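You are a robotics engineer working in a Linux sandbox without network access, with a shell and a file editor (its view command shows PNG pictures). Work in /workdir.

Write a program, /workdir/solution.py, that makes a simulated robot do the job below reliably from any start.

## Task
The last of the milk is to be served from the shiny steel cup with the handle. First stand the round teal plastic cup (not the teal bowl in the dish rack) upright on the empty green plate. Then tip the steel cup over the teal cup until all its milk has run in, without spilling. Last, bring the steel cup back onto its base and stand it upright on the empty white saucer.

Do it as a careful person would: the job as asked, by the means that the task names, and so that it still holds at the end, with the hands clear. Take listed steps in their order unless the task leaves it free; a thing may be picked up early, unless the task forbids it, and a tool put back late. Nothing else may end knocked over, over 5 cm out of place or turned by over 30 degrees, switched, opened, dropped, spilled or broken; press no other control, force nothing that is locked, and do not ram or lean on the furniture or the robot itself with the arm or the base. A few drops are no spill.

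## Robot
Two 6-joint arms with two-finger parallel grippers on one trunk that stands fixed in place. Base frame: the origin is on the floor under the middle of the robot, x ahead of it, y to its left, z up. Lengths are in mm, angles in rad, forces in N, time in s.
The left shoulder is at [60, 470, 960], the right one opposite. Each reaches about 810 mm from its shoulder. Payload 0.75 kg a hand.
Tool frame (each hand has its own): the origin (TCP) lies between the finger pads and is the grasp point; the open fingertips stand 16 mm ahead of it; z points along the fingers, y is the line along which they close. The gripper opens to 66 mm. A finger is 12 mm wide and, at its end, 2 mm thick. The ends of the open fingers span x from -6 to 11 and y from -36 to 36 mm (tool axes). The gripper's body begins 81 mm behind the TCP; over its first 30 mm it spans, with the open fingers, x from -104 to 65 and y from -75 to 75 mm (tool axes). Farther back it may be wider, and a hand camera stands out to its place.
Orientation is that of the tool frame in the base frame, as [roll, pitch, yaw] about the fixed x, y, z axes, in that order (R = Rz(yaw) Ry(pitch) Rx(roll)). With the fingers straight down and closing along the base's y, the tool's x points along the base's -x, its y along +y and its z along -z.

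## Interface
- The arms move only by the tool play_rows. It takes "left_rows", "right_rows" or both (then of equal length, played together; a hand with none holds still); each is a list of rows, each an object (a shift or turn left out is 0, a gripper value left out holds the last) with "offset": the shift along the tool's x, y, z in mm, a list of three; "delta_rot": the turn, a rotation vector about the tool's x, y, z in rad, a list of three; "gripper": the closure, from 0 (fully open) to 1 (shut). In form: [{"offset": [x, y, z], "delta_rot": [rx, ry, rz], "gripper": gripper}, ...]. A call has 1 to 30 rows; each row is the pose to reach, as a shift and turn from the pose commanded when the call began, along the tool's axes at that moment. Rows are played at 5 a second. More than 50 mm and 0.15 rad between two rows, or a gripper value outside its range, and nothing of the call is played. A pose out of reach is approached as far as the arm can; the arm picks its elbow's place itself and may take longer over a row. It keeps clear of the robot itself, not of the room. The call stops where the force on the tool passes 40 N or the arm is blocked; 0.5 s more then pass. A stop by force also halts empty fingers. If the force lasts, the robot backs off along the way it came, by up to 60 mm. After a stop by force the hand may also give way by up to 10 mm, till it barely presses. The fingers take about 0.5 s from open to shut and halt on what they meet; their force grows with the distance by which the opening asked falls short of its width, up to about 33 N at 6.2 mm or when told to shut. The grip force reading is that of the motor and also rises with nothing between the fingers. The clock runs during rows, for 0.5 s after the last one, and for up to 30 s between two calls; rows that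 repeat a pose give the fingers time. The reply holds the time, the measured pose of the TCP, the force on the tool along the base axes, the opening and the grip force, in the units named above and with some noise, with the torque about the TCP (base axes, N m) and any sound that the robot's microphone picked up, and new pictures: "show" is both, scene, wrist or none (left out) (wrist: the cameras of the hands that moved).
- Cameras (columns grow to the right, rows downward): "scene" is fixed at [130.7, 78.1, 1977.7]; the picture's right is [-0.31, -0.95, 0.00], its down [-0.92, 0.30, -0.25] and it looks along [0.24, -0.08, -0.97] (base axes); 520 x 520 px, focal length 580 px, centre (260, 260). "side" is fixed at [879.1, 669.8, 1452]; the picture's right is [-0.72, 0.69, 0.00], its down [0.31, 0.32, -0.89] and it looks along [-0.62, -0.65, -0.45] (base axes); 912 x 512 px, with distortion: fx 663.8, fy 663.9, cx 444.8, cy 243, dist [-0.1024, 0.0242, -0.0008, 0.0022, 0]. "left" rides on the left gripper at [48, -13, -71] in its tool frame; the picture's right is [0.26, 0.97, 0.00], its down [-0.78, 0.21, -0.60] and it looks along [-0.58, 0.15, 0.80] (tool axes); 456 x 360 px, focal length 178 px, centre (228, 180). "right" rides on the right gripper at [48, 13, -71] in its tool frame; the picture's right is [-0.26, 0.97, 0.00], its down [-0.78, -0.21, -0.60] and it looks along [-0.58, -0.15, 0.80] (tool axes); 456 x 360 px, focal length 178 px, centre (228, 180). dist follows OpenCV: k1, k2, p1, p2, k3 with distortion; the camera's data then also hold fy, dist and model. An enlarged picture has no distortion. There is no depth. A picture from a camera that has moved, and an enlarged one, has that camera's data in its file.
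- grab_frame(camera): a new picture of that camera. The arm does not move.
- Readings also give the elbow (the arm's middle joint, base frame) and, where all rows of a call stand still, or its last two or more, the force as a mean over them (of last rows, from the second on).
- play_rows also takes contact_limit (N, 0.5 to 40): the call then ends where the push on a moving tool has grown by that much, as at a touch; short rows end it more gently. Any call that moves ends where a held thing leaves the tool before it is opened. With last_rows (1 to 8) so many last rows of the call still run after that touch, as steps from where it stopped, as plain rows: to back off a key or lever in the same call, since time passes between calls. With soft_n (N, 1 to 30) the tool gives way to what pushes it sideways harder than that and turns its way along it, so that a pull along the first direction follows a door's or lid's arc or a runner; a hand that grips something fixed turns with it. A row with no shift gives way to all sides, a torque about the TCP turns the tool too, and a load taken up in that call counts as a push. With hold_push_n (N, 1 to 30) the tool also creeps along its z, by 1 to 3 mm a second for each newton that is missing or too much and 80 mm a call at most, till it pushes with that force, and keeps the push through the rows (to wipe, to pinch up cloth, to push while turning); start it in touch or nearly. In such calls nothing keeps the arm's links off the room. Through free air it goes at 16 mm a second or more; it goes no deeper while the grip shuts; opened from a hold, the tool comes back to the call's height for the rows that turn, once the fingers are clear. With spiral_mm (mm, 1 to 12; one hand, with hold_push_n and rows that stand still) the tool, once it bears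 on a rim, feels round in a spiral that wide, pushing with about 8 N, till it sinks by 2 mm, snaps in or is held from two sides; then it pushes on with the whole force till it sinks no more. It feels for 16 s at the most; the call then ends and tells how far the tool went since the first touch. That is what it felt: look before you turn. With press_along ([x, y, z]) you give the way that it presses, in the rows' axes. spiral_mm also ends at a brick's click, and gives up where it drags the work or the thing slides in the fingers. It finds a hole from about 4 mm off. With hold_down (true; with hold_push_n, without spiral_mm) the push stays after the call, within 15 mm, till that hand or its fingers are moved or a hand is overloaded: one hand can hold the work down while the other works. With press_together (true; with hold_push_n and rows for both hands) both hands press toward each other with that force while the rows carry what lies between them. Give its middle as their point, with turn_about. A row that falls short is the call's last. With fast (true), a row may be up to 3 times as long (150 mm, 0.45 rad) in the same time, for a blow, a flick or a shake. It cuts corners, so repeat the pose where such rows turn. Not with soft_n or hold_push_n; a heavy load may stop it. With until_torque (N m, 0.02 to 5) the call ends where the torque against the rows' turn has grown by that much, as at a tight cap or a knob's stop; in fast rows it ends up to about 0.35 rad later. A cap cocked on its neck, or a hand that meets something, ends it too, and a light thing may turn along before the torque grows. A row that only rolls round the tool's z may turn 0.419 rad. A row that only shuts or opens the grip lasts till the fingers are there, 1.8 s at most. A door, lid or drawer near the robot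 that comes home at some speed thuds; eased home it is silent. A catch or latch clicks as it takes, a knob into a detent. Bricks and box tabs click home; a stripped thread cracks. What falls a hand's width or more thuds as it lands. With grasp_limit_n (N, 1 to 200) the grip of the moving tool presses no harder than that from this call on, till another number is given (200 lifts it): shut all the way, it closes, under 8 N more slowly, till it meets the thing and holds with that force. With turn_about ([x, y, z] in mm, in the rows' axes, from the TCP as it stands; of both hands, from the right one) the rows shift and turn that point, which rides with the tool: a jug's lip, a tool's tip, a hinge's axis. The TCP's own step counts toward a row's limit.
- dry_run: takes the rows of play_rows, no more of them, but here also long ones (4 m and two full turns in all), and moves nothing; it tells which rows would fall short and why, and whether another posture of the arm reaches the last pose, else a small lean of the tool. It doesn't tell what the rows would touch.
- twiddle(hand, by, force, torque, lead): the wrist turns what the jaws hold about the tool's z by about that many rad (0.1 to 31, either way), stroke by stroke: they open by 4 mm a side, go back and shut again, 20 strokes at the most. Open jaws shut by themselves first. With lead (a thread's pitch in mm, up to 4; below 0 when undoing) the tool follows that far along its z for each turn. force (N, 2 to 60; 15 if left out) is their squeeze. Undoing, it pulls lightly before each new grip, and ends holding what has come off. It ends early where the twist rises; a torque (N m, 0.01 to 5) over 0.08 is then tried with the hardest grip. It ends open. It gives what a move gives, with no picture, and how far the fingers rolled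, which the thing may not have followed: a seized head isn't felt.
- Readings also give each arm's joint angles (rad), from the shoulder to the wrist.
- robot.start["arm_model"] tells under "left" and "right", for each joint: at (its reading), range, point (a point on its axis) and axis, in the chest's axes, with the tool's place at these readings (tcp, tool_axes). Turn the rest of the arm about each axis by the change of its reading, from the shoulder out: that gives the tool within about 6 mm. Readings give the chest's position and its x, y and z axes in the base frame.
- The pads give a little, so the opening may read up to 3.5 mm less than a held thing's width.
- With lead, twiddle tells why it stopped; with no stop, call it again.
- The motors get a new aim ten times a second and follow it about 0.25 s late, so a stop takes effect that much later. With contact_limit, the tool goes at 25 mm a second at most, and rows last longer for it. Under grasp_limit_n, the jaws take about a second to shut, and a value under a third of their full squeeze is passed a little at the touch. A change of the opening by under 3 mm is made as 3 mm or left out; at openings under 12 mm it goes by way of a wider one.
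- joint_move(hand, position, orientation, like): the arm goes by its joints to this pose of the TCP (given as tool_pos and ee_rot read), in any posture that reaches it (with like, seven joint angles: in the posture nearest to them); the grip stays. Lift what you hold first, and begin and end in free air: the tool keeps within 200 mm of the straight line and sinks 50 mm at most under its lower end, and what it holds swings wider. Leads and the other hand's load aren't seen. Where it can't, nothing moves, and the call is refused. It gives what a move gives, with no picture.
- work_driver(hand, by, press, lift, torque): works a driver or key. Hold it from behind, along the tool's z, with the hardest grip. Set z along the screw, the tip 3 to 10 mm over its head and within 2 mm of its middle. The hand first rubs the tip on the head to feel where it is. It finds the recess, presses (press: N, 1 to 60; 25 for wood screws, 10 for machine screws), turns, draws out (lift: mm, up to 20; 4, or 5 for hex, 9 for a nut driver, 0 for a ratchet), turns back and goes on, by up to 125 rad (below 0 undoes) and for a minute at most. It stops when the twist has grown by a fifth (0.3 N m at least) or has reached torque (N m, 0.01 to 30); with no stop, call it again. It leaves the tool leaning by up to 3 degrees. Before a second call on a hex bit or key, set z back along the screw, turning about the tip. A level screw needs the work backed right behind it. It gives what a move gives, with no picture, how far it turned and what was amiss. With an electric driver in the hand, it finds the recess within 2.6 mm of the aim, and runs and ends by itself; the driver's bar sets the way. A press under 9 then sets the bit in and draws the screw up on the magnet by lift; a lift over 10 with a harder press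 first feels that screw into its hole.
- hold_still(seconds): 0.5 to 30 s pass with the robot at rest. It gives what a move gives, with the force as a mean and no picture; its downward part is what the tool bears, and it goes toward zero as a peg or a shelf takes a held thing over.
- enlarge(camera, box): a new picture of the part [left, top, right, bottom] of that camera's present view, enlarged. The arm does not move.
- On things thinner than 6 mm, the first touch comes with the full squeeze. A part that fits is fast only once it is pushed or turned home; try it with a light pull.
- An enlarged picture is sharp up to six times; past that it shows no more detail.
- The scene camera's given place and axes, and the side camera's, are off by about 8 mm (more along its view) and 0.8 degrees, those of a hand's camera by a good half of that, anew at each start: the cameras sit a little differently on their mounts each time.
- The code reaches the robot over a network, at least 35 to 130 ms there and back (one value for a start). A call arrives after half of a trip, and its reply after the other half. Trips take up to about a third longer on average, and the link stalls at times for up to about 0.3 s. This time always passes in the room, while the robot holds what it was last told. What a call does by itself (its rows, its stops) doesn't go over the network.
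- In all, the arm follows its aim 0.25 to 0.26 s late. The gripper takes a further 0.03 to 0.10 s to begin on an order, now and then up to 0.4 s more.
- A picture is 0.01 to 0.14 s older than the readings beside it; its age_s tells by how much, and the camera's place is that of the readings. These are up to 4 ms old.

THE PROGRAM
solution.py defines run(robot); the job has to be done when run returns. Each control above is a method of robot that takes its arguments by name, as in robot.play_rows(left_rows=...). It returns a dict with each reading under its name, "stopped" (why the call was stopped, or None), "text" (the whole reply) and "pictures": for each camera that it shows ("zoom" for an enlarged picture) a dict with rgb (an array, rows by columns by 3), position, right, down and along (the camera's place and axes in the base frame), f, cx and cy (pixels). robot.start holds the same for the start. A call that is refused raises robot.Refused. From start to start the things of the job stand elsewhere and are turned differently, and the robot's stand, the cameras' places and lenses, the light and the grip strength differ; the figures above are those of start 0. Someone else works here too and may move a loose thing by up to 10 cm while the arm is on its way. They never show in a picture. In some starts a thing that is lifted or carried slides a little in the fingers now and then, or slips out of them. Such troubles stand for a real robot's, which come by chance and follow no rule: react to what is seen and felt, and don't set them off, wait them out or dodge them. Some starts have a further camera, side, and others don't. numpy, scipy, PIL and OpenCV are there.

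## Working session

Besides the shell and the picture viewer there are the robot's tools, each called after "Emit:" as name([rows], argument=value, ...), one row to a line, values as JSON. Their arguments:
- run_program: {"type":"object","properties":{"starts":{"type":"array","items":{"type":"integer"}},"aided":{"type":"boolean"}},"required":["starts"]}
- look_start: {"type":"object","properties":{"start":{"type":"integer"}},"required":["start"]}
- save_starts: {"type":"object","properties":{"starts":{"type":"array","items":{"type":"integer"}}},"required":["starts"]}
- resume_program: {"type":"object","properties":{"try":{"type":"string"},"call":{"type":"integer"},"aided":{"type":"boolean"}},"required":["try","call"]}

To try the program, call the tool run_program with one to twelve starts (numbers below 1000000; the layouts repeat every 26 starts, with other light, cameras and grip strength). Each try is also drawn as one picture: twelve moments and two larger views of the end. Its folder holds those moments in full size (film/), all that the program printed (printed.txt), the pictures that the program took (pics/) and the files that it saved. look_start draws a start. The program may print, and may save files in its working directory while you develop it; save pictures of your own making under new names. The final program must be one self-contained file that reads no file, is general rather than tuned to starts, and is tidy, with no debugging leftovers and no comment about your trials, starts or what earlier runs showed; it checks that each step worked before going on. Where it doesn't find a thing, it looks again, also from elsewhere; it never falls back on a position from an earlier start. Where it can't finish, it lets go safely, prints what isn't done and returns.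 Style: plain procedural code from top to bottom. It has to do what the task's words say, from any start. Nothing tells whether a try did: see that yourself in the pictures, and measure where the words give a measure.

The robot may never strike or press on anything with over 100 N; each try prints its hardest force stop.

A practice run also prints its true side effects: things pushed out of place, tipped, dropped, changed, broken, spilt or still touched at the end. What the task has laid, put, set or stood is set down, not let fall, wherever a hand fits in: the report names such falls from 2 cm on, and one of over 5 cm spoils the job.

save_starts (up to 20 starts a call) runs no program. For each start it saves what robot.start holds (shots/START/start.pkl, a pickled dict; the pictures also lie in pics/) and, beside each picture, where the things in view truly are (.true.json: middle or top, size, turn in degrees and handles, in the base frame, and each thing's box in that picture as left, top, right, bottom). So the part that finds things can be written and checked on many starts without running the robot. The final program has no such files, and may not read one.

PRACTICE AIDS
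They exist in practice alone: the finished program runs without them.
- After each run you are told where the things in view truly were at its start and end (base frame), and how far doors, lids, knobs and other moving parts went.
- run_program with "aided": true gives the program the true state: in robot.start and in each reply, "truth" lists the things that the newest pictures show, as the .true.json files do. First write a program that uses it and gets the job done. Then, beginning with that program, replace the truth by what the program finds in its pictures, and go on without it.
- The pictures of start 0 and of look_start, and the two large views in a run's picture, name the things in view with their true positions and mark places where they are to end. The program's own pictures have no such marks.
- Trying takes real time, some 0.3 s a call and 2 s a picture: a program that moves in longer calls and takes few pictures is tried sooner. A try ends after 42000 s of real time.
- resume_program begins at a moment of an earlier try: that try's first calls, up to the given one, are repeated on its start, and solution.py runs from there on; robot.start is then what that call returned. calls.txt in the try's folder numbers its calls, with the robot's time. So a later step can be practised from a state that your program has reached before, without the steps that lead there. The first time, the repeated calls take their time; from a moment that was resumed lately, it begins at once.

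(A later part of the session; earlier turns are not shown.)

```bash
cd /workdir && sed -n 1,420p dev/p3.py
```

```text
# ---------------------------------------------------------------- grasps and plans

def rim_grip(kind, around, slant, flip):
    """One finger inside the wall and one outside; slant leans the hand along the wall for a longer reach."""
    (low_r, low_z), (top_r, top_z) = SHAPES[kind]["outline"][-2:]
    out, along = compass(around), compass(around + np.pi / 2)
    down = unit((low_r - top_r) * out + (low_z - top_z) * UP)
    depth, a = 22 - 7 * abs(slant), abs(slant)
    back = 5.5 * np.cos(a) + (depth + 5.5 * np.sin(a)) * np.tan(a + 0.29)
    front = 5.5 * np.cos(a) + max(depth * np.tan(0.29 - a), 0)
    radius = (top_r + np.sqrt(max(top_r ** 2 - (back + front) ** 2 / 4, 0))) / 2 - 1
    tip = top_z * UP + radius * out + depth * down + np.sign(slant) * (back - front) / 2 * along
    grasp = frame(tip, np.cos(slant) * down + np.sin(slant) * along, flip * np.cross(down, along))
    return {"kind": kind, "grasp": grasp @ shift([-2.5, 0, -16]), "way": (depth + 22) * down, "opening": 30.0,
            "side": 0, "cost": 0.8 * slant ** 2}


def handle_grip(side, swing=-0.1):
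    """One finger through the handle, the other outside its upright bar. Side 1 has the pot to the hand's right."""
    fingers = np.cos(0.54) * compass(side * (swing - np.pi / 2)) - np.sin(0.54) * UP
    grasp = frame(np.array([72.4, 0, 52.3]), fingers, np.cross(HANDLE[1] - HANDLE[2], fingers))
    return {"kind": "pot", "grasp": grasp @ shift([-1.8, 0, -7.0]), "way": 34 * fingers, "opening": 22.0,
            "side": side, "cost": 4 * (swing + 0.1) ** 2}


def rim_grips(kind):
    slants = np.radians([0, 15, -15, 30, -30, 40, -40, 50, -50, 58, -58])
    grips = [rim_grip(kind, around, slant, flip)
             for around in np.radians(np.arange(0, 360, 15)) for slant in slants for flip in (1, -1)]
    return [grip for grip in grips if grip["grasp"][2, 0] < 0.3]


def handle_grips():
    return [handle_grip(side, swing) for side in (1, -1) for swing in (-0.36, -0.23, -0.1, 0.03, 0.16)]


def approach(grip, thing):
    """The tool's poses on its way in: for a close look, at the ready and in the grasp."""
    ready = thing @ shift(-grip["way"]) @ grip["grasp"]
    return [raised(ready @ shift(-32 * UP), 10), ready, thing @ grip["grasp"]]


def own(grip):
    return ("pot", "handle") if grip["kind"] == "pot" else ("cup",)


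def taking_cost(hand, grip, thing):
    tools = approach(grip, thing)
    if inverse(hand, tools[-1])[3] * grip["side"] < -0.8:
        return np.inf
    price = grip["cost"] + cost(hand, tools, own(grip) if grip["side"] else (grip["kind"],), grip["opening"])
    if price < np.inf:
        view = moved_camera(state["lens"][hand], tools[1])
        rim = project(view, at(thing, circle(*SHAPES[grip["kind"]]["outline"][-1], n=24)))
        price += 3 * np.mean(np.any((rim < 0) | (rim > view["rgb"].shape[1::-1]), axis=1)) ** 2
        price += sum(other == hand and steps(tool, tools[-1], 30, 0.2) == 1 for other, tool in state["failed"])
    return price


def ways_to_take(grips):
    """(cost, hand, grip) for those of the grips that an arm can take now, the cheapest first."""
    options = [(taking_cost(hand, grip, world[grip["kind"]]), hand, grip) for hand in SIDE for grip in grips]
    return sorted((o for o in options if o[0] < np.inf), key=lambda o: o[0])


def overload(hand, grip, things):
    """By how much the shoulder's burden passes its strength, at the worst of these poses of the held thing."""
    if grip["kind"] == "cup":
        return -np.inf
    return max(burden(hand, T @ grip["grasp"], T) for T in things) - state["strength"]


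def holding_cost(hand, grip, things):
    """The cost of holding the thing up in these poses. By the handle, the forearm has to stay rolled to one side."""
    tools, spare = [T @ grip["grasp"] for T in things], -overload(hand, grip, things)
    joints = np.array([inverse(hand, tool) for tool in tools])
    if spare < 0 or np.min(joints[:, 3] * grip["side"]) < 0:
        return np.inf
    stretch = max(1 - joints[:, 2].min(), 0) / (0.4 if grip["kind"] == "cup" else 0.15)
    return cost(hand, tools, own(grip), grip["opening"]) + max(1 - spare / 25, 0) ** 2 + stretch ** 2


def sliding_cost(hand, grip, start, goal):
    way = between(start, goal, 25, 0.3)
    if min(body_room("pot", T) for T in way) < min(8, body_room("pot", start) - 1):
        return np.inf
    tools = [T @ grip["grasp"] for T in [start] + way] + [approach(grip, goal)[1]]
    return cost(hand, tools, own(grip), grip["opening"])


def lifting_place(hand, grip, pot):
    """The cost and the pose to which a far pot is first drawn along the counter, so that the shoulder can lift it."""
    for far in range(0, 200, 15):
        options = []
        for way in SLIDES:
            place = pot[:3, 3] + far * compass(way)
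            goal = upright(place, yaw(pot) + bearing(place - SHOULDER[hand]) - bearing(pot[:3, 3] - SHOULDER[hand]))
            spare = -overload(hand, grip, [goal])
            if spare > 6:
                options.append((far / 70 + sliding_cost(hand, grip, pot, goal) - min(spare, 20) / 200, goal))
        if cheapest(options)[1] is not None:
            return cheapest(options)
    return np.inf, None


def best_stand(hand, grip, dish):
    """The cost and the pose of the thing when it is stood in a dish, turned as suits the arm."""
    thing, place, options = world[grip["kind"]], world[dish][:3, 3] + WELL * UP, []
    straight = yaw(thing) - bearing(thing[:3, 3] - SHOULDER[hand]) + bearing(place - SHOULDER[hand])
    for swing in np.radians(np.arange(-180, 180, 12) if grip["side"] else np.arange(-84, 85, 12)):
        T = upright(place, straight + swing)
        options.append((holding_cost(hand, grip, [T, raised(T, 45)]) + (0.02 if grip["side"] else 0.2) * swing ** 2, T))
    return cheapest(options)


def tipped(grasp, cup, heading, tilt, gap):
    """The pot's pose with its lip a little past the cup's middle and its lowest point that gap above the cup's rim."""
    T = turn(-np.radians(tilt) * Y)
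    T = turn((heading - bearing((T @ grasp)[:3, 2])) * UP) @ T
    place = cup + LIP_AHEAD * np.cross(UP, T[:3, 1]) - at(T, LIP)
    place[2] = cup[2] + SHAPES["cup"]["outline"][-1][1] + gap - at(T, skin("pot", 24))[:, 2].min()
    return shift(place) @ T


def pour_poses(grip, cup, heading):
    return [tipped(grip["grasp"], cup, heading, tilt, gap) for tilt, gap, _ in POUR[:3] + POUR[4:]]


def best_pour(hand, grip):
    """The cost of pouring, and the heading of the hand for it."""
    cup = world["cup"][:3, 3]
    headings = bearing(cup - SHOULDER[hand]) + grip["side"] * np.radians(np.arange(16, 95, 8))
    return cheapest((holding_cost(hand, grip, pour_poses(grip, cup, heading)), heading) for heading in headings)


def serving_cost(hand, grip):
    """The cost of what is left to do once the pot is held by its handle. The other hand can take over after pouring."""
    stand = best_stand(hand, grip, "saucer")[0]
    return stand if state["poured"] else best_pour(hand, grip)[0] + min(stand, 6)


def serving_costs():
    return {(hand, side): serving_cost(hand, handle_grip(side)) for hand in SIDE for side in (1, -1)}


def free_places(kind, ways, distances):
    """Poses near where the thing stood in which it would touch nothing, each with a cost for how much they differ."""
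    thing = world[kind]
    here = np.r_[thing[:2, 3], COUNTER]
    for place in [here] + [here + far * compass(way) for way in ways for far in distances]:
        for swing in np.radians(np.arange(-168, 170, 12)):
            goal = upright(place, yaw(thing) + swing)
            if place[0] > 330 and body_room(kind, goal) > min(14, body_room(kind, thing) - 1):
                yield 0.15 * swing ** 2 + apart(goal, thing) / 250, goal


def with_outlook(places):
    """Adds to each of the pot's places the cost of going on from there."""
    later = serving_costs()
    for change, goal in places:
        prices = []
        for (hand, side), rest in later.items():
            grip = handle_grip(side)
            taking = taking_cost(hand, grip, goal) + max(overload(hand, grip, [goal]) + 10, 0) / 30
            half_way = 8 - 3 * np.cos(yaw(goal) - bearing(goal[:3, 3] - SHOULDER[hand]) - 2.25 * side)
            prices.append(min(rest, 30) + min(taking, half_way))
        yield change + min(prices), goal


def turning_plan():
    """The cheapest way to turn the pot on the counter till its handle is at hand: cost, and hand, grip and goal."""
    takes = ways_to_take(rim_grips("pot") + handle_grips())[:80]
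    goals = list(with_outlook(free_places("pot", SLIDES, (45, 90, 135))))
    plans = [(first + rest, hand, grip, goal) for first, hand, grip in takes for rest, goal in goals]
    best = (np.inf, None)
    for bound, hand, grip, goal in sorted(plans, key=lambda plan: plan[0]):
        if bound >= best[0]:
            break
        if slack(inverse(hand, goal @ grip["grasp"])).min() > 0:
            best = cheapest([best, (bound + sliding_cost(hand, grip, world["pot"], goal), (hand, grip, goal))])
    return best


# ---------------------------------------------------------------- taking, carrying and putting down

def closer_look(hand, kind, thing, reach, turned, tilt):
    seen = sight(hand, kind, thing, reach, turned, tilt)
    if seen is None and not turned:
        seen = sight(hand, kind, thing, reach, True, tilt)
    if seen is None or tilt_of(seen) > 11:
        state["missed"].append(kind)
        raise Trouble(f"the {NAMES[kind]} is not where it was")
    if apart(seen, thing) > 50 or kind == "pot" and np.cos(yaw(seen) - yaw(thing)) < np.cos(0.35):
        note(kind, seen)
        state["fresh"] = kind
        raise Trouble(f"the {NAMES[kind]} does not stand as it did")
    return seen


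def take(hand, grip):
    """Goes in by three looks, each nearer than the last, and closes the fingers."""
    kind, origin = grip["kind"], world[grip["kind"]]
    state["failed"].append((hand, origin @ grip["grasp"]))
    overlook([hand], middle(kind, origin), 250)
    seen = closer_look(hand, kind, origin, 45, False, 0.06)
    seen = upright(seen[:3, 3], yaw(seen))
    skew = turn((yaw(origin) - yaw(seen)) * UP if kind == "cup" else 0 * UP)
    travel(hand, approach(grip, seen @ skew)[0])
    seen = closer_look(hand, kind, seen, 32, True, 0.06)
    open_to(hand, grip["opening"])
    state["retreat"] = (hand, -0.3 * seen[:3, :3] @ skew[:3, :3] @ grip["way"])
    for within in (2.5, 2.5, 3.5, 5):
        line(hand, approach(grip, seen @ skew)[1], 10)
        settle(hand, approach(grip, seen @ skew)[1], 3.5)
        before, seen = seen, closer_look(hand, kind, seen, 12, True, 0.045)
        if np.linalg.norm(middle(kind, seen) - middle(kind, before)) < within:
            break
    else:
        raise Trouble(f"the looks at the {NAMES[kind]} do not agree")
    thing = seen @ skew
    tool = thing @ grip["grasp"]
    state["retreat"] = (hand, -thing[:3, :3] @ grip["way"])
    line(hand, shift(0.3 * state["retreat"][1]) @ tool, 7)
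    line(hand, tool, 4)
    settle(hand, tool, 3.5)
    for _ in range(3):
        open_to(hand, 0, grasp_limit_n=14 if kind == "cup" else 200)
        if not (grip["side"] and 4.5 < opening_of(hand) < ON_PADS):
            break
        open_to(hand, grip["opening"] - 4)
        line(hand, tool_pose(hand) @ shift(-5 * UP), 3)
    tool = tool_pose(hand)
    thing = turn_about(tool[:3, 3], -lean(thing)) @ thing
    state["held"] = dict(grip, hand=hand, grasp=inv(thing) @ tool, level=thing[2, 3] - origin[2, 3], aloft=False)
    state["retreat"] = None
    check_hold()
    state["failed"].pop()


def holding():
    held = state["held"]
    return opening_of(held["hand"]) > (4.5 if held["side"] else 0.8)


def check_hold():
    if not holding():
        raise Trouble(f"the {NAMES[state['held']['kind']]} is not in the fingers")


def held_pose():
    held = state["held"]
    return tool_pose(held["hand"]) @ inv(held["grasp"])


def headroom(thing):
    """How far the held thing and its arm would stay from all else, with the thing in this pose."""
    held = state["held"]
    thing = raised(thing, -held["level"])
    return min(body_room(held["kind"], thing), clearance(held["hand"], thing @ held["grasp"], own(held)))


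def slide(goal):
    """Moves the held pot along the counter, which goes on bearing its weight."""
    held = state["held"]
    way = between(held_pose(), raised(goal, held["level"]), 4, 0.04)
    trace(held["hand"], [T @ held["grasp"] for T in way])
    note("pot", held_pose())
    check_hold()


def carry(goal):
    """Takes what is held to a pose, as low over the counter as the things on it allow."""
    held, start = state["held"], held_pose()
    hand, grasp, level = held["hand"], held["grasp"], held["level"]
    options = []
    for height in LIFT + np.array([0, 15, 35, 60, 90]):
        first, last = (raised(T, max(COUNTER + level + height - T[2, 3], 0)) for T in (start, goal))
        first = upright(first[:3, 3], yaw(first))
        for early in (0.5, 0.8, 0.2):
            midway = upright((first[:3, 3] + last[:3, 3]) / 2, yaw(first)) @ turn(early * rotation(inv(first) @ last))
            way = [first] + between(first, midway, 14, 0.07) + between(midway, last, 14, 0.07)
            joints = np.array([inverse(hand, T @ grasp) for T in way])
            if slack(joints).min() > -0.08 and np.abs(np.diff(joints, axis=0)).max() < 0.6:
                tight = max(22 - min(headroom(T) for T in way[::2]), 0)
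                strain = max(overload(hand, held, way[1:] or way), 0) / 3
                options.append((height / 100 + tight + strain + abs(early - 0.5), way))
    way = cheapest(options, 20)[1]
    if way is None:
        raise Trouble(f"there is no clear way for the {NAMES[held['kind']]}")
    held["aloft"] = True
    line(hand, way[0] @ grasp, 6)
    settle(hand, way[0] @ grasp, 5)
    check_hold()
    trace(hand, [T @ grasp for T in way[1:] + between(way[-1], goal, 8, 0.05)])
    settle(hand, goal @ grasp, 4)
    check_hold()


def back_off():
    """Draws the hand back the way it came, lifts it by the shoulder, and opens it."""
    (hand, way), state["retreat"] = state["retreat"], None
    start = tool_pose(hand)
    out = [inverse(hand, tool) for tool in between(start, shift(1.15 * way) @ start, 7, 0.1)]
    follow(hand, out + [out[-1] - [0, lift, 0, 0, 0, 0] for lift in (0.02, 0.045, 0.07, 0.09)])
    open_to(hand, 66)


def let_go():
    held = state["held"]
    state["retreat"], state["held"] = (held["hand"], -held_pose()[:3, :3] @ held["way"]), None
    open_to(held["hand"], held["opening"] + 2)
    back_off()


def put_down(spot):
    """Lowers what is held till the arm no longer sinks, so that it stands before the fingers open."""
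    held = state["held"]
    hand, bottom = held["hand"], spot[2, 3] - (2 if held["kind"] == "cup" else 18)
    line(hand, raised(spot, max(held_pose()[2, 3] - spot[2, 3] - 11, -2)) @ held["grasp"], 4)
    short = 0.0
    for _ in range(24):
        before = held_pose()[2, 3]
        if short > 5.5 or before < bottom:
            break
        line(hand, shift(-3 * UP) @ tool_pose(hand), 3)
        short = max(short + 2.3 - (before - held_pose()[2, 3]), 0)
    note(held["kind"], held_pose())
    let_go()


def put_back():
    """Stands what is held on the counter, near where it was taken from, so that the job can go on from there."""
    held = state["held"]
    hand, kind, thing = held["hand"], held["kind"], held_pose()
    if not held["aloft"]:
        put_down(upright(thing[:3, 3], yaw(thing)))
        return
    places = free_places(kind, np.radians(np.arange(90, 271, 30)), (45, 90, 140, 220))
    options = [(price + holding_cost(hand, held, [goal, raised(goal, LIFT)]), goal)
               for price, goal in (with_outlook(places) if kind == "pot" else places)]
    best = (np.inf, world[kind])
    for price, goal in sorted(options, key=lambda o: o[0]):
        if price < best[0]:
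            way = [raised(T, LIFT) @ held["grasp"] for T in between(raised(thing, -held["level"]), goal, 100, 0.6)]
            best = min(best, (price + cost(hand, way, own(held), held["opening"]), goal), key=lambda o: o[0])
    spot = raised(best[1], held["level"])
    carry(raised(spot, LIFT))
    put_down(spot)


# ---------------------------------------------------------------- one hand's camera guides the other hand

def post_watch(things, point, away=np.zeros(3)):
    """Brings the free hand's camera to where it will see the held thing in these poses; if it can, not along away."""
    held = state["held"]
    eye, options = OTHER[held["hand"]], []
    points, radii = map(np.concatenate, zip(*(balls(held["hand"], T @ held["grasp"]) for T in things)))
    for heading in bearing(point - SHOULDER[eye]) + np.radians(np.arange(-75, 76, 15)):
        for pitch, distance in ((0.7, 280), (0.9, 280), (1.1, 280), (0.7, 340), (0.9, 340), (0.6, 420), (0.8, 420)):
            tool = looking(eye, heading, pitch, point, distance)
            mine, my_radii = balls(eye, tool, 66.0)
            if np.min(np.linalg.norm(mine[:, None] - points, axis=2) - my_radii[:, None] - radii) < 50:
                continue
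            ray = unit(at(tool, state["lens"][eye]["position"]) - point)
            aside = np.linalg.norm(np.cross(points - point, ray), axis=1) - radii
            hidden = np.sum(np.maximum(1 - aside[(points - point) @ ray > 30] / 70, 0) ** 2) / len(things)
            price = hidden + distance / 200 + abs(pitch - 0.85) + max(compass(heading) @ away, 0)
            options.append((price + cost(eye, [tool], opening=66.0), tool))
    tool = cheapest(options)[1]
    if tool is None:
        raise Trouble("the free hand finds no place to watch from")
    travel(eye, tool)
    state["watch"] = None


def guide(base, place):
    """Sees how the held thing lies to its base, which the holding arm takes to be at place.

    Corrects the grasp for how the thing has turned in the fingers, and returns the corrected place.
    """
    held, thing, known = state["held"], held_pose(), state["watch"]
    eye, kind = OTHER[held["hand"]], held["kind"]
    guess = raised(thing, -held["level"]) if known is None else standing(known) @ shift(-place) @ thing
    reach, strict = (65, 1.0) if known is None else (20, 0.75)
    seen = sight(eye, kind, guess, reach, kind == "pot", 0.12, strict=strict)
    if seen is None:
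        state["missed"].append(kind)
        raise Trouble(f"the {NAMES[kind]} is not seen in the hand")
    if known is None:
        known = state["watch"] = sight(eye, base, world[base], 55, behind=(kind, seen), strict=0.85)
    elif not still_there(eye, base, known, (kind, seen)):
        known = None
    if known is None:
        moved = search_round(eye, base, world[base][:2, 3], 140)
        if moved is not None:
            note(base, moved)
        raise Trouble(f"the {NAMES[base]} is not where it was")
    relative, tool = inv(standing(known)) @ seen, tool_pose(held["hand"])
    if kind == "cup":
        relative = relative @ turn((yaw(thing) - yaw(relative)) * UP)
    thing = turn_about(tool[:3, 3], rotation(relative @ inv(thing))) @ thing
    held["grasp"] = inv(thing) @ tool
    place = thing[:3, 3] - relative[:3, 3]
    # A picture tells least about the distance along its view, so that is weighed against the height the arm reads.
    ray = unit(middle(kind, seen) - lens(eye)["position"])
    miss = place[2] - world[base][2, 3] - held["level"]
    if abs(miss) > 32:
        raise Trouble(f"the {NAMES[kind]} is not seen where the hand holds it")
    return place - ray * miss * ray[2] / (ray[2] ** 2 + 0.8)


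def stand_on(dish):
    """Stands what is held in the middle of a dish, and checks that it stays there."""
    held = state["held"]
    hand, kind = held["hand"], held["kind"]
    park(OTHER[hand])
    spot = best_stand(hand, held, dish)[1]
    if spot is None:
        raise Trouble(f"the {hand} arm does not reach the {NAMES[dish]}")
```

```bash
cd /workdir && sed -n '421,$p' dev/p3.py
```

```text
    place = world[dish][:3, 3] + held["level"] * UP
    carry(upright(place + 52 * UP, yaw(spot)))
    post_watch([spot, raised(spot, 40)], spot[:3, 3] + 40 * UP)
    within = 8 if kind == "cup" else 3.5
    for _ in range(5):
        place = guide(dish, place)
        spot = upright(place + WELL * UP, yaw(spot))
        if steps(held_pose(), raised(spot, 15), within + 2, 0.06) == 1 and apart(held_pose(), spot) < within:
            break
        across = raised(spot, max(held_pose()[2, 3] - spot[2, 3] - 12, 15))
        way = between(held_pose(), across, 6, 0.04) + between(across, raised(spot, 15), 6, 1)
        trace(hand, [T @ held["grasp"] for T in way])
        settle(hand, raised(spot, 15) @ held["grasp"])
    put_down(spot)
    guess = standing(state["watch"]) @ upright(WELL * UP, yaw(spot))
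    seen = sight(OTHER[hand], kind, guess, 25, kind == "pot", strict=0.85)
    if seen is None or seen[:3, 2] @ guess[:3, 2] < np.cos(0.2):
        raise Trouble(f"the {NAMES[kind]} is not seen upright on the {NAMES[dish]}")


# ---------------------------------------------------------------- the job

def tip(cup, heading, start, end, rows):
    """Goes evenly from one (tilt, gap) over the cup to another."""
    held = state["held"]
    stages = np.linspace(start, end, rows + 1)[1:]
    trace(held["hand"], [tipped(held["grasp"], cup, heading, *stage) @ held["grasp"] for stage in stages])
    check_hold()


def pour():
    """Tips the pot low over the cup, briskly enough for a steady stream, till well past where it is empty."""
    held = state["held"]
    hand, heading = held["hand"], best_pour(held["hand"], held)[1]
    if heading is None:
        raise Trouble(f"the {hand} arm does not reach the teal cup")
    poses = pour_poses(held, world["cup"][:3, 3], heading)
    cup = world["cup"][:3, 3] + held["level"] * UP
    carry(raised(poses[0], held["level"]))
    post_watch(poses, world["cup"][:3, 3] + 80 * UP, np.cross(UP, poses[2][:3, 1]))
    cup = guide("cup", cup)
    try:
        for start, end in zip(POUR, POUR[1:]):
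            tip(cup, heading, start[:2], end[:2], end[2])
            cup = guide("cup", cup)
            if not 70 < end[0] < 115:
                settle(hand, tipped(held["grasp"], cup, heading, *end[:2]) @ held["grasp"], 3)
        state["reading"] = state["robot"].hold_still(seconds=4)
        emptied = tilt_of(held_pose()) > 115
    finally:
        if holding():
            tilt = tilt_of(held_pose())
            tip(cup, heading, (tilt, 12), (tilt, 30), 4)
            tip(cup, heading, (tilt, 30), POUR[0][:2], int(tilt / 4) + 1)
    if not emptied:
        raise Trouble("the steel cup was not tipped far enough")
    state["poured"] = True


def cup_to_plate():
    takes = ways_to_take(rim_grips("cup"))[:40]
    choice = cheapest((price + best_stand(hand, grip, "plate")[0], (hand, grip)) for price, hand, grip in takes)[1]
    if choice is None:
        raise Trouble("neither arm reaches both the teal cup and the green plate")
    take(*choice)
    stand_on("plate")


def serve():
    """Takes the pot by its handle, pours if that is still to do and stands it on the saucer; or first turns it."""
    price, choice = cheapest((first + lifting_place(hand, grip, world["pot"])[0] + serving_cost(hand, grip), (hand, grip))
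                             for first, hand, grip in ways_to_take(handle_grips()))
    if price > min(serving_costs().values()) + 1.5:
        turning_price, turning = turning_plan()
        if turning_price + 1.5 + state["turns"] < price:
            hand, grip, goal = turning
            take(hand, grip)
            state["turns"] += 1
            slide(goal)
            put_back()
            return
    if choice is None:
        raise Trouble("neither arm can take the steel cup and do the rest with it")
    take(*choice)
    held = state["held"]
    pot = raised(held_pose(), -held["level"])
    nearer = lifting_place(held["hand"], held, pot)[1]
    if nearer is None:
        raise Trouble("the steel cup stands too far away to be lifted")
    if apart(nearer, pot) > 5:
        slide(nearer)
    if not state["poured"]:
        pour()
    stand_on("saucer")


def clear_hands():
    """Puts back what is still held and takes both hands away from the things."""
    if state["held"]:
        hand = state["held"]["hand"]
        open_to(hand, 0)
        if holding():
            park(OTHER[hand])
            put_back()
        else:
            let_go()
    if state["retreat"]:
        back_off()
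    for hand in SIDE:
        park(hand)


def undone():
    checks = [(stands_on("cup", "plate"), "the teal cup does not stand on the green plate"),
              (state["poured"], "the milk is not poured"),
              (stands_on("pot", "saucer"), "the steel cup does not stand on the saucer")]
    return [words for done, words in checks if not done]


def give_up(robot):
    """Lets go as safely as can be: where it is held, if the thing can't be put back."""
    for attempt in range(4):
        try:
            if attempt > 1 and state["held"]:
                thing = held_pose()
                put_down(upright(np.r_[thing[:2, 3], COUNTER + state["held"]["level"]], yaw(thing)))
            clear_hands()
            return
        except (Trouble, robot.Refused) as trouble:
            print("The hands are not yet clear, because", trouble)


def run(robot):
    world.clear()
    state.update(robot=robot, reading=robot.start, held=None, retreat=None, watch=None, poured=False, turns=0)
    state.update(missed=[], failed=[], fresh=None, strength=STRENGTH, drift={hand: np.zeros(6) for hand in SIDE})
    state["lens"] = {hand: moved_camera(robot.start["pictures"][hand], inv(tool_pose(hand))) for hand in SIDE}
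    state["lens"]["scene"] = robot.start["pictures"]["scene"]
    uncalibrated = list(SIDE)
    for _ in range(14):
        try:
            while uncalibrated:
                calibrate(uncalibrated.pop())
            clear_hands()
            for kind in ("plate", "saucer", "cup", "pot"):
                if kind != state["fresh"]:
                    find(kind)
            state["fresh"] = None
            if not stands_on("cup", "plate"):
                cup_to_plate()
            elif undone():
                serve()
            elif milk_in_cup():
                print("Done: the milk is in the teal cup on the green plate, and the steel cup stands on the saucer.")
                return
            else:
                print("Not done: the steel cup has been emptied, but no milk is to be seen in the teal cup.")
                return
        except (Trouble, robot.Refused) as trouble:
            print("Trying again, because", trouble)
    give_up(robot)
    print("Not done:", "; ".join(undone()) or "the last look at the result is missing")
```

```bash
cd /workdir && cat dev/wrap.py && cat dev/why.sh && cat dev/mk.sh && cat dev/sim.py
```

```text
# ======================= dev wrapper =======================
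import builtins, pickle, sys, time, traceback
_OUT = open('out.txt', 'w', buffering=1); _LOG = []; _T = {'truth': None, 'clock': 0, 'calls': 0, 'pics': 0}
_TN = {'cup': 'plastic cup', 'plate': 'bread plate', 'saucer': 'saucer', 'pot': 'milk pot'}
np.set_printoptions(precision=1, suppress=True, linewidth=200)
def _p(*a): builtins.print(f"[{_T['clock']:6.1f} c{_T['calls']}]", *a, file=_OUT)
def print(*a): _p('PRINT', *a); builtins.print(*a)
def _true(kind):
    for t in _T['truth'] or []:
        if t['name'] == _TN[kind]: return t
def _ts(kind):
    t = _true(kind)
    if not t: return ''
    c = np.array(t['centre']); a = np.radians(t['yaw'] + (180 if kind == 'pot' else 0))
    if kind == 'pot' and t['tilt'] < 20: c = c - 18 * compass(a)
    return f"true {c[:2]} foot {t['foot_top_z'][0]} yaw {(np.degrees(a) + 180) % 360 - 180:.0f} tilt {t['tilt']}"
def _ps(T): return 'None' if T is None else f"{T[:3, 3]} yaw {np.degrees(yaw(T)):.0f} lean {np.degrees(lean(T))[:2]}"
class _Robot:
    def __init__(s, r): s.r = r; s.start = r.start; s.Refused = r.Refused
    def __getattr__(s, name):
        def call(**k):
            _T['calls'] += 1
            r = getattr(s.r, name)(**k)
            _T['clock'] = r.get('clock', _T['clock'])
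            if r.get('truth') is not None and r.get('pictures'):
                tr = r['truth']; _T['truth'] = tr['things'] if isinstance(tr, dict) else tr
            if name in ('play_rows', 'hold_still'):
                h = 'left' if 'left_rows' in k else 'right'
                extra = [l for l in r['text'].split('\n') if any(w in l.lower() for w in ('sound', 'heard', 'short', 'stopp', 'slip', 'left the'))]
                if r['stopped'] or extra: _p('   !!', r['stopped'], extra)
                if _VERBOSE and name == 'play_rows':
                    _p('    ', h, len(k[h + '_rows']), np.array(r[h + '_tool_pos']), 'F', np.array(r[h + '_ft_force']), 'o', r[h + '_opening'], 'q', np.degrees(np.array(r[h + '_joint angles']))[[0, 1, 3, 4, 5, 6]])
            return r
        return call
_fit = fit
def fit(kind, guess, picture, *a):
    t = time.process_time(); score, T = _fit(kind, guess, picture, *a)
    stack = [f.name for f in traceback.extract_stack()[-7:-1] if not f.name.startswith('_') and f.name not in ('sight', 'call', 'run')]
    pic = {k: v for k, v in picture.items() if isinstance(k, str)}; pic['mask'] = pic['mask'].astype(np.uint8)
    _LOG.append(dict(pic=pic, cam=_T['cam'], kind=kind, guess=guess, args=a, T=T, score=score, tag=stack[-1], truth=_T['truth'], clock=_T['clock'], read={k: v for k, v in state['reading'].items() if k not in ('pictures', 'text', 'arm_model', 'truth')}))
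    _p(f"  #{len(_LOG) - 1} {stack[-1]} {_T['cam']} {kind} {score:.2f} {_ps(T)} moved {T[:3, 3] - guess[:3, 3]} {_ts(kind)}")
    return score, T
_snap = snap
def snap(camera, *a):
    _T['cam'] = camera; _T['pics'] += 1
    return _snap(camera, *a)
def _trace(name, show=lambda *a: '', after=lambda r, *a: None):
    f = globals()[name]
    def _g(*a, **k):
        try: _p(name, show(*a))
        except Exception as e: _p(name, 'LOGERR', repr(e))
        r = f(*a, **k)
        try: s = after(r, *a)
        except Exception as e: s = 'LOGERR ' + repr(e)
        if s: _p('  ->', s)
        return r
    globals()[name] = _g
def _peek(tag):
    if not _PEEK: return
    cam = 'side' if 'side' in _T['cams'] else 'scene'
    p = _T['cams'][cam]; p = dict(p, f=p.get('f', p.get('fx')))
    c = held_pose()[:3, 3] + 30 * held_pose()[:3, 2] if state['held'] else tool_pose(_T['hand'])[:3, 3]
    uv = project(p, c); r = 130 * pixels_per_mm(p, c); H, W = p['rgb'].shape[:2]
    box = [int(np.clip(uv[0] - r, 0, W - 30)), int(np.clip(uv[1] - r, 0, H - 30)), int(np.clip(uv[0] + r, 30, W)), int(np.clip(uv[1] + r, 30, H))]
    pic = state['robot'].enlarge(camera=cam, box=box)['pictures']['zoom']
    _LOG.append(dict(pic=pic, cam=cam, kind=None, tag=tag, truth=_T['truth'], clock=_T['clock']))
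    _p(f"  #{len(_LOG) - 1} peek {tag}", _ts(state['held']['kind']) if state['held'] else '', '| held', _ps(held_pose()) if state['held'] else '')
def _own(h):
    if not _PEEK: return
    pic = state['robot'].enlarge(camera=h, box=[114, 70, 342, 250])['pictures']['zoom']
    _LOG.append(dict(pic=pic, cam=h, kind=None, tag='own %.1f' % opening_of(h), truth=_T['truth'], clock=_T['clock']))
_trace('calibrate', lambda h: h, lambda r, h: str(state['lens'][h]['position']))
_trace('take', lambda h, g: (_T.update(hand=h), f"{h} {g['kind']} side={g.get('side')} q={np.degrees(inverse(h, world[g['kind']] @ g['grasp']))}")[1],
       lambda r, h, g: (_peek('taken'), _own(h), f"opening {opening_of(h)} level {state['held']['level']:.1f} grasp off {(inv(g['grasp']) @ state['held']['grasp'])[:3, 3]}")[2])
_trace('carry', _ps, lambda r, g: (_peek('carried'), f"{_ps(held_pose())} opening {opening_of(state['held']['hand'])}")[1])
_trace('slide', _ps, lambda r, g: (_peek('slid'), f"{_ps(held_pose())} opening {opening_of(state['held']['hand'])}")[1])
_trace('put_down', _ps, lambda r, s: _peek('put'))
_trace('let_go', lambda: (_peek('letgo'), _ps(held_pose()))[1])
_trace('guide', lambda *a: '', lambda r, *a: f"place {r} held {_ps(held_pose())}")
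_trace('post_watch', lambda *a: '', lambda r, *a: (lambda h: f"{h} {tool_pose(h)[:3, 3]} q={np.degrees(inverse(h, tool_pose(h)))}")(OTHER[state['held']['hand']]))
_trace('tip', lambda c, h, a, b, n: f'to {b}')
for _n in ('pour', 'clear_hands', 'overlook'): _trace(_n)
_trace('stand_on', lambda d: d)
def _dump():
    for e in _LOG:
        p = e['pic'] = dict(e['pic'])
        p['rgb'] = cv2.imencode('.jpg', p['rgb'], [cv2.IMWRITE_JPEG_QUALITY, 96, cv2.IMWRITE_JPEG_SAMPLING_FACTOR, cv2.IMWRITE_JPEG_SAMPLING_FACTOR_444])[1]
        if 'mask' in p: p['mask'] = cv2.imencode('.png', p['mask'].astype(np.uint8))[1]
    pickle.dump(_LOG, open('log.pkl', 'wb'))
_run = run
def run(robot):
    _T['cams'] = robot.start['pictures']
    try: _run(_Robot(robot))
    except Exception: _p(traceback.format_exc()); builtins.print('CRASH', traceback.format_exc()[-400:])
    finally:
        _p('end; pictures', _T['pics']); _dump()
#!/bin/bash
# why.sh RUN [lines before] [lines after]
cut -c1-${4:-175} runs/$1/out.txt | grep -v "guide $\|overlook $\|still_there" | sed 's/; the commanded.*//; s/  */ /g' | grep -B${2:-8} -A${3:-0} "PRINT Try"
#!/bin/bash
# usage: mk.sh PEEK VERBOSE
cd /workdir
cat dev/p1.py dev/p2.py dev/p3.py > dev/prog.py
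( cat dev/prog.py; echo; echo "_PEEK=${1:-0}; _VERBOSE=${2:-0}"; cat dev/wrap.py ) > solution.py
python3 -c "import ast;ast.parse(open('solution.py').read())"
# kinematic stand-in: perfect arm, perfect sight
from off import *
import prog,builtins,traceback
np.set_printoptions(precision=1,suppress=True,linewidth=200)
class Sim:
    class Refused(Exception): pass
    def __init__(s,i,move=None):
        s.start,th=setup(i); s.true=dict(world); s.read=dict(s.start); s.held=None; s.t=0; s.near={}; s.maxtilt=0; s.ev=[]; s.minq=np.full(6,9.)
        s.jug=[np.array(t['centre']) for t in th if t['name']=='milk jug']
        if not s.jug:
            c=[t for t in th if t['name']=='wiping cloth']; s.jug=[np.array([657,c[0]['centre'][1]-10,960])] if c else []
        s.cy=s.jug[0][1]+10 if s.jug else None
        if move: 
            for k,d in move.items(): s.true[k]=shift(d)@s.true[k]
    def cloth(s,T):
        if T[2,3]>905 or not s.cy: return 999
        return np.hypot(max(abs(T[0,3]-564)-50,0),max(abs(T[1,3]-s.cy)-100,0))-37
    def pose(s,h):
        T=shift(s.read[h+'_tool_pos']); T[:3,:3]=Rotation.from_euler('xyz',s.read[h+'_ee_rot']).as_matrix(); return T
    def hold_still(s,seconds): s.t+=seconds; return dict(s.read)
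    def play_rows(s,**k):
        h='left' if 'left_rows' in k else 'right'; T0=s.pose(h); s.t+=0.2*len(k[h+'_rows'])+0.6
        for r in k[h+'_rows']:
            T=T0@shift(r.get('offset',[0,0,0]))@turn(r.get('delta_rot',[0,0,0]))
            if s.held and s.held[0]==h:
                kind=s.held[1]; P_=T@inv(s.held[2]); floor=900+9*any(apart(P_,s.true[d])<60 for d in ('plate','saucer'))
                if P_[2,3]<floor: T=raised(T,floor-P_[2,3]); P_=T@inv(s.held[2])
                s.true[kind]=P_; s.maxtilt=max(s.maxtilt,tilt_of(P_))
            s.read[h+'_tool_pos']=T[:3,3].copy(); s.read[h+'_ee_rot']=Rotation.from_matrix(T[:3,:3]).as_euler('xyz')
            q=inverse(h,T); s.minq=np.minimum(s.minq,slack(q))
            if s.held and s.held[0]==h:
                pq=getattr(s,'pq',q); d=q-pq
                if d[1]*d[2]<-1e-7: s.opp=min(getattr(s,'opp',999),np.degrees(q[2]))
                s.bur=max(getattr(s,'bur',0),burden(h,T,s.true['pot'])*(s.held[1]=='pot' and s.true['pot'][2,3]>912)); s.cl=min(getattr(s,'cl',999),s.cloth(s.true[s.held[1]]))
                s.top=max(getattr(s,'top',0),(s.true[s.held[1]][2,3]-900)*(s.maxtilt<1))
            s.pq=q
            pts,rad=balls(h,T,s.read[h+'_opening'])
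            for j in s.jug:
                for dx,R in ((23,43),(-45,8),(-64,8)):
                    out=np.linalg.norm(pts[:,:2]-(j[:2]+[dx,0]),axis=1)-R; over=pts[:,2]-1020
                    s.near['jug']=min(s.near.get('jug',999),np.min(np.hypot(np.maximum(out,0),np.maximum(over,0))-rad))
            o,orad=balls(OTHER[h],s.pose(OTHER[h]),66)
            s.near['arm']=min(s.near.get('arm',999),np.min(np.linalg.norm(pts[:,None]-o,axis=2)-rad[:,None]-orad))
            s.near['top']=min(s.near.get('top',999),np.min(pts[:,2]-rad)-900)
            if 'gripper' in r:
                op=66*(1-r['gripper'])
                if op<1 and not s.held:
                    kind=min(('cup','pot'),key=lambda k:apart(s.true[k],T)); g=inv(s.true[kind])@T; s.held=(h,kind,g); s.t0=s.true[kind].copy()
                    op=9.4 if g[0,3]>60 else 3.5; s.ev.append(f"{h[0]}:{kind}{'H' if op>5 else ''}")
                elif op<1: op=s.read[h+'_opening']
                elif s.held and s.held[0]==h:
                    k=s.held[1]; s.ev[-1]+=f"({apart(s.true[k],s.t0):.0f},{np.degrees(rotation(inv(s.t0)@s.true[k])[2]):.0f})" if k=='pot' and apart(s.true[k],s.true['saucer'])>20 else ''; s.held=None
                s.read[h+'_opening']=op
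        return dict(s.read,stopped=None)
S=[None]
prog.order_for=lambda hand,q: forward(hand,q)
prog.calibrate=lambda h: None
prog.sight=lambda cam,kind,*a,**k: S[0].true[kind].copy()
prog.search=lambda cam,kind,*a: S[0].true[kind].copy()
prog.still_there=lambda *a: True
if hasattr(prog,'milk_in_cup'): prog.milk_in_cup=lambda *a: True
_sl=prog.slide
def _slide(g):
    if state['held']['side']: S[0].ev.append(f'pull{apart(g,held_pose()):.0f}')
    _sl(g)
prog.slide=_slide
def go(i,move=None):
    S[0]=s=Sim(i,move); prog.print=lambda *a: s.ev.append('['+' '.join(map(str,a)).replace('Trying again, because ','')[:50]+']') if not str(a[0]).startswith('Done') else s.ev.append('DONE')
    t=time.time()
    try: prog.run(s)
    except Exception as e: s.ev.append('CRASH '+traceback.format_exc()[-300:])
    ev=[e for k,e in enumerate(s.ev) if not k or e!=s.ev[k-1] or e[0]!='[']
    return s,f"{i:2d} {s.t:.0f}s cpu {time.time()-t:.0f} tilt {s.maxtilt:.0f} opp {getattr(s,'opp',0):.0f} bur {getattr(s,'bur',0):.0f} cloth {getattr(s,'cl',999):.0f} near {[int(v) for v in s.near.values()]} slack {np.round(s.minq,2).min():.2f}@{np.argmin(s.minq)} "+' '.join(ev)
if __name__=='__main__':
    for i in eval(sys.argv[1]): print(go(i)[1],flush=True)
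```

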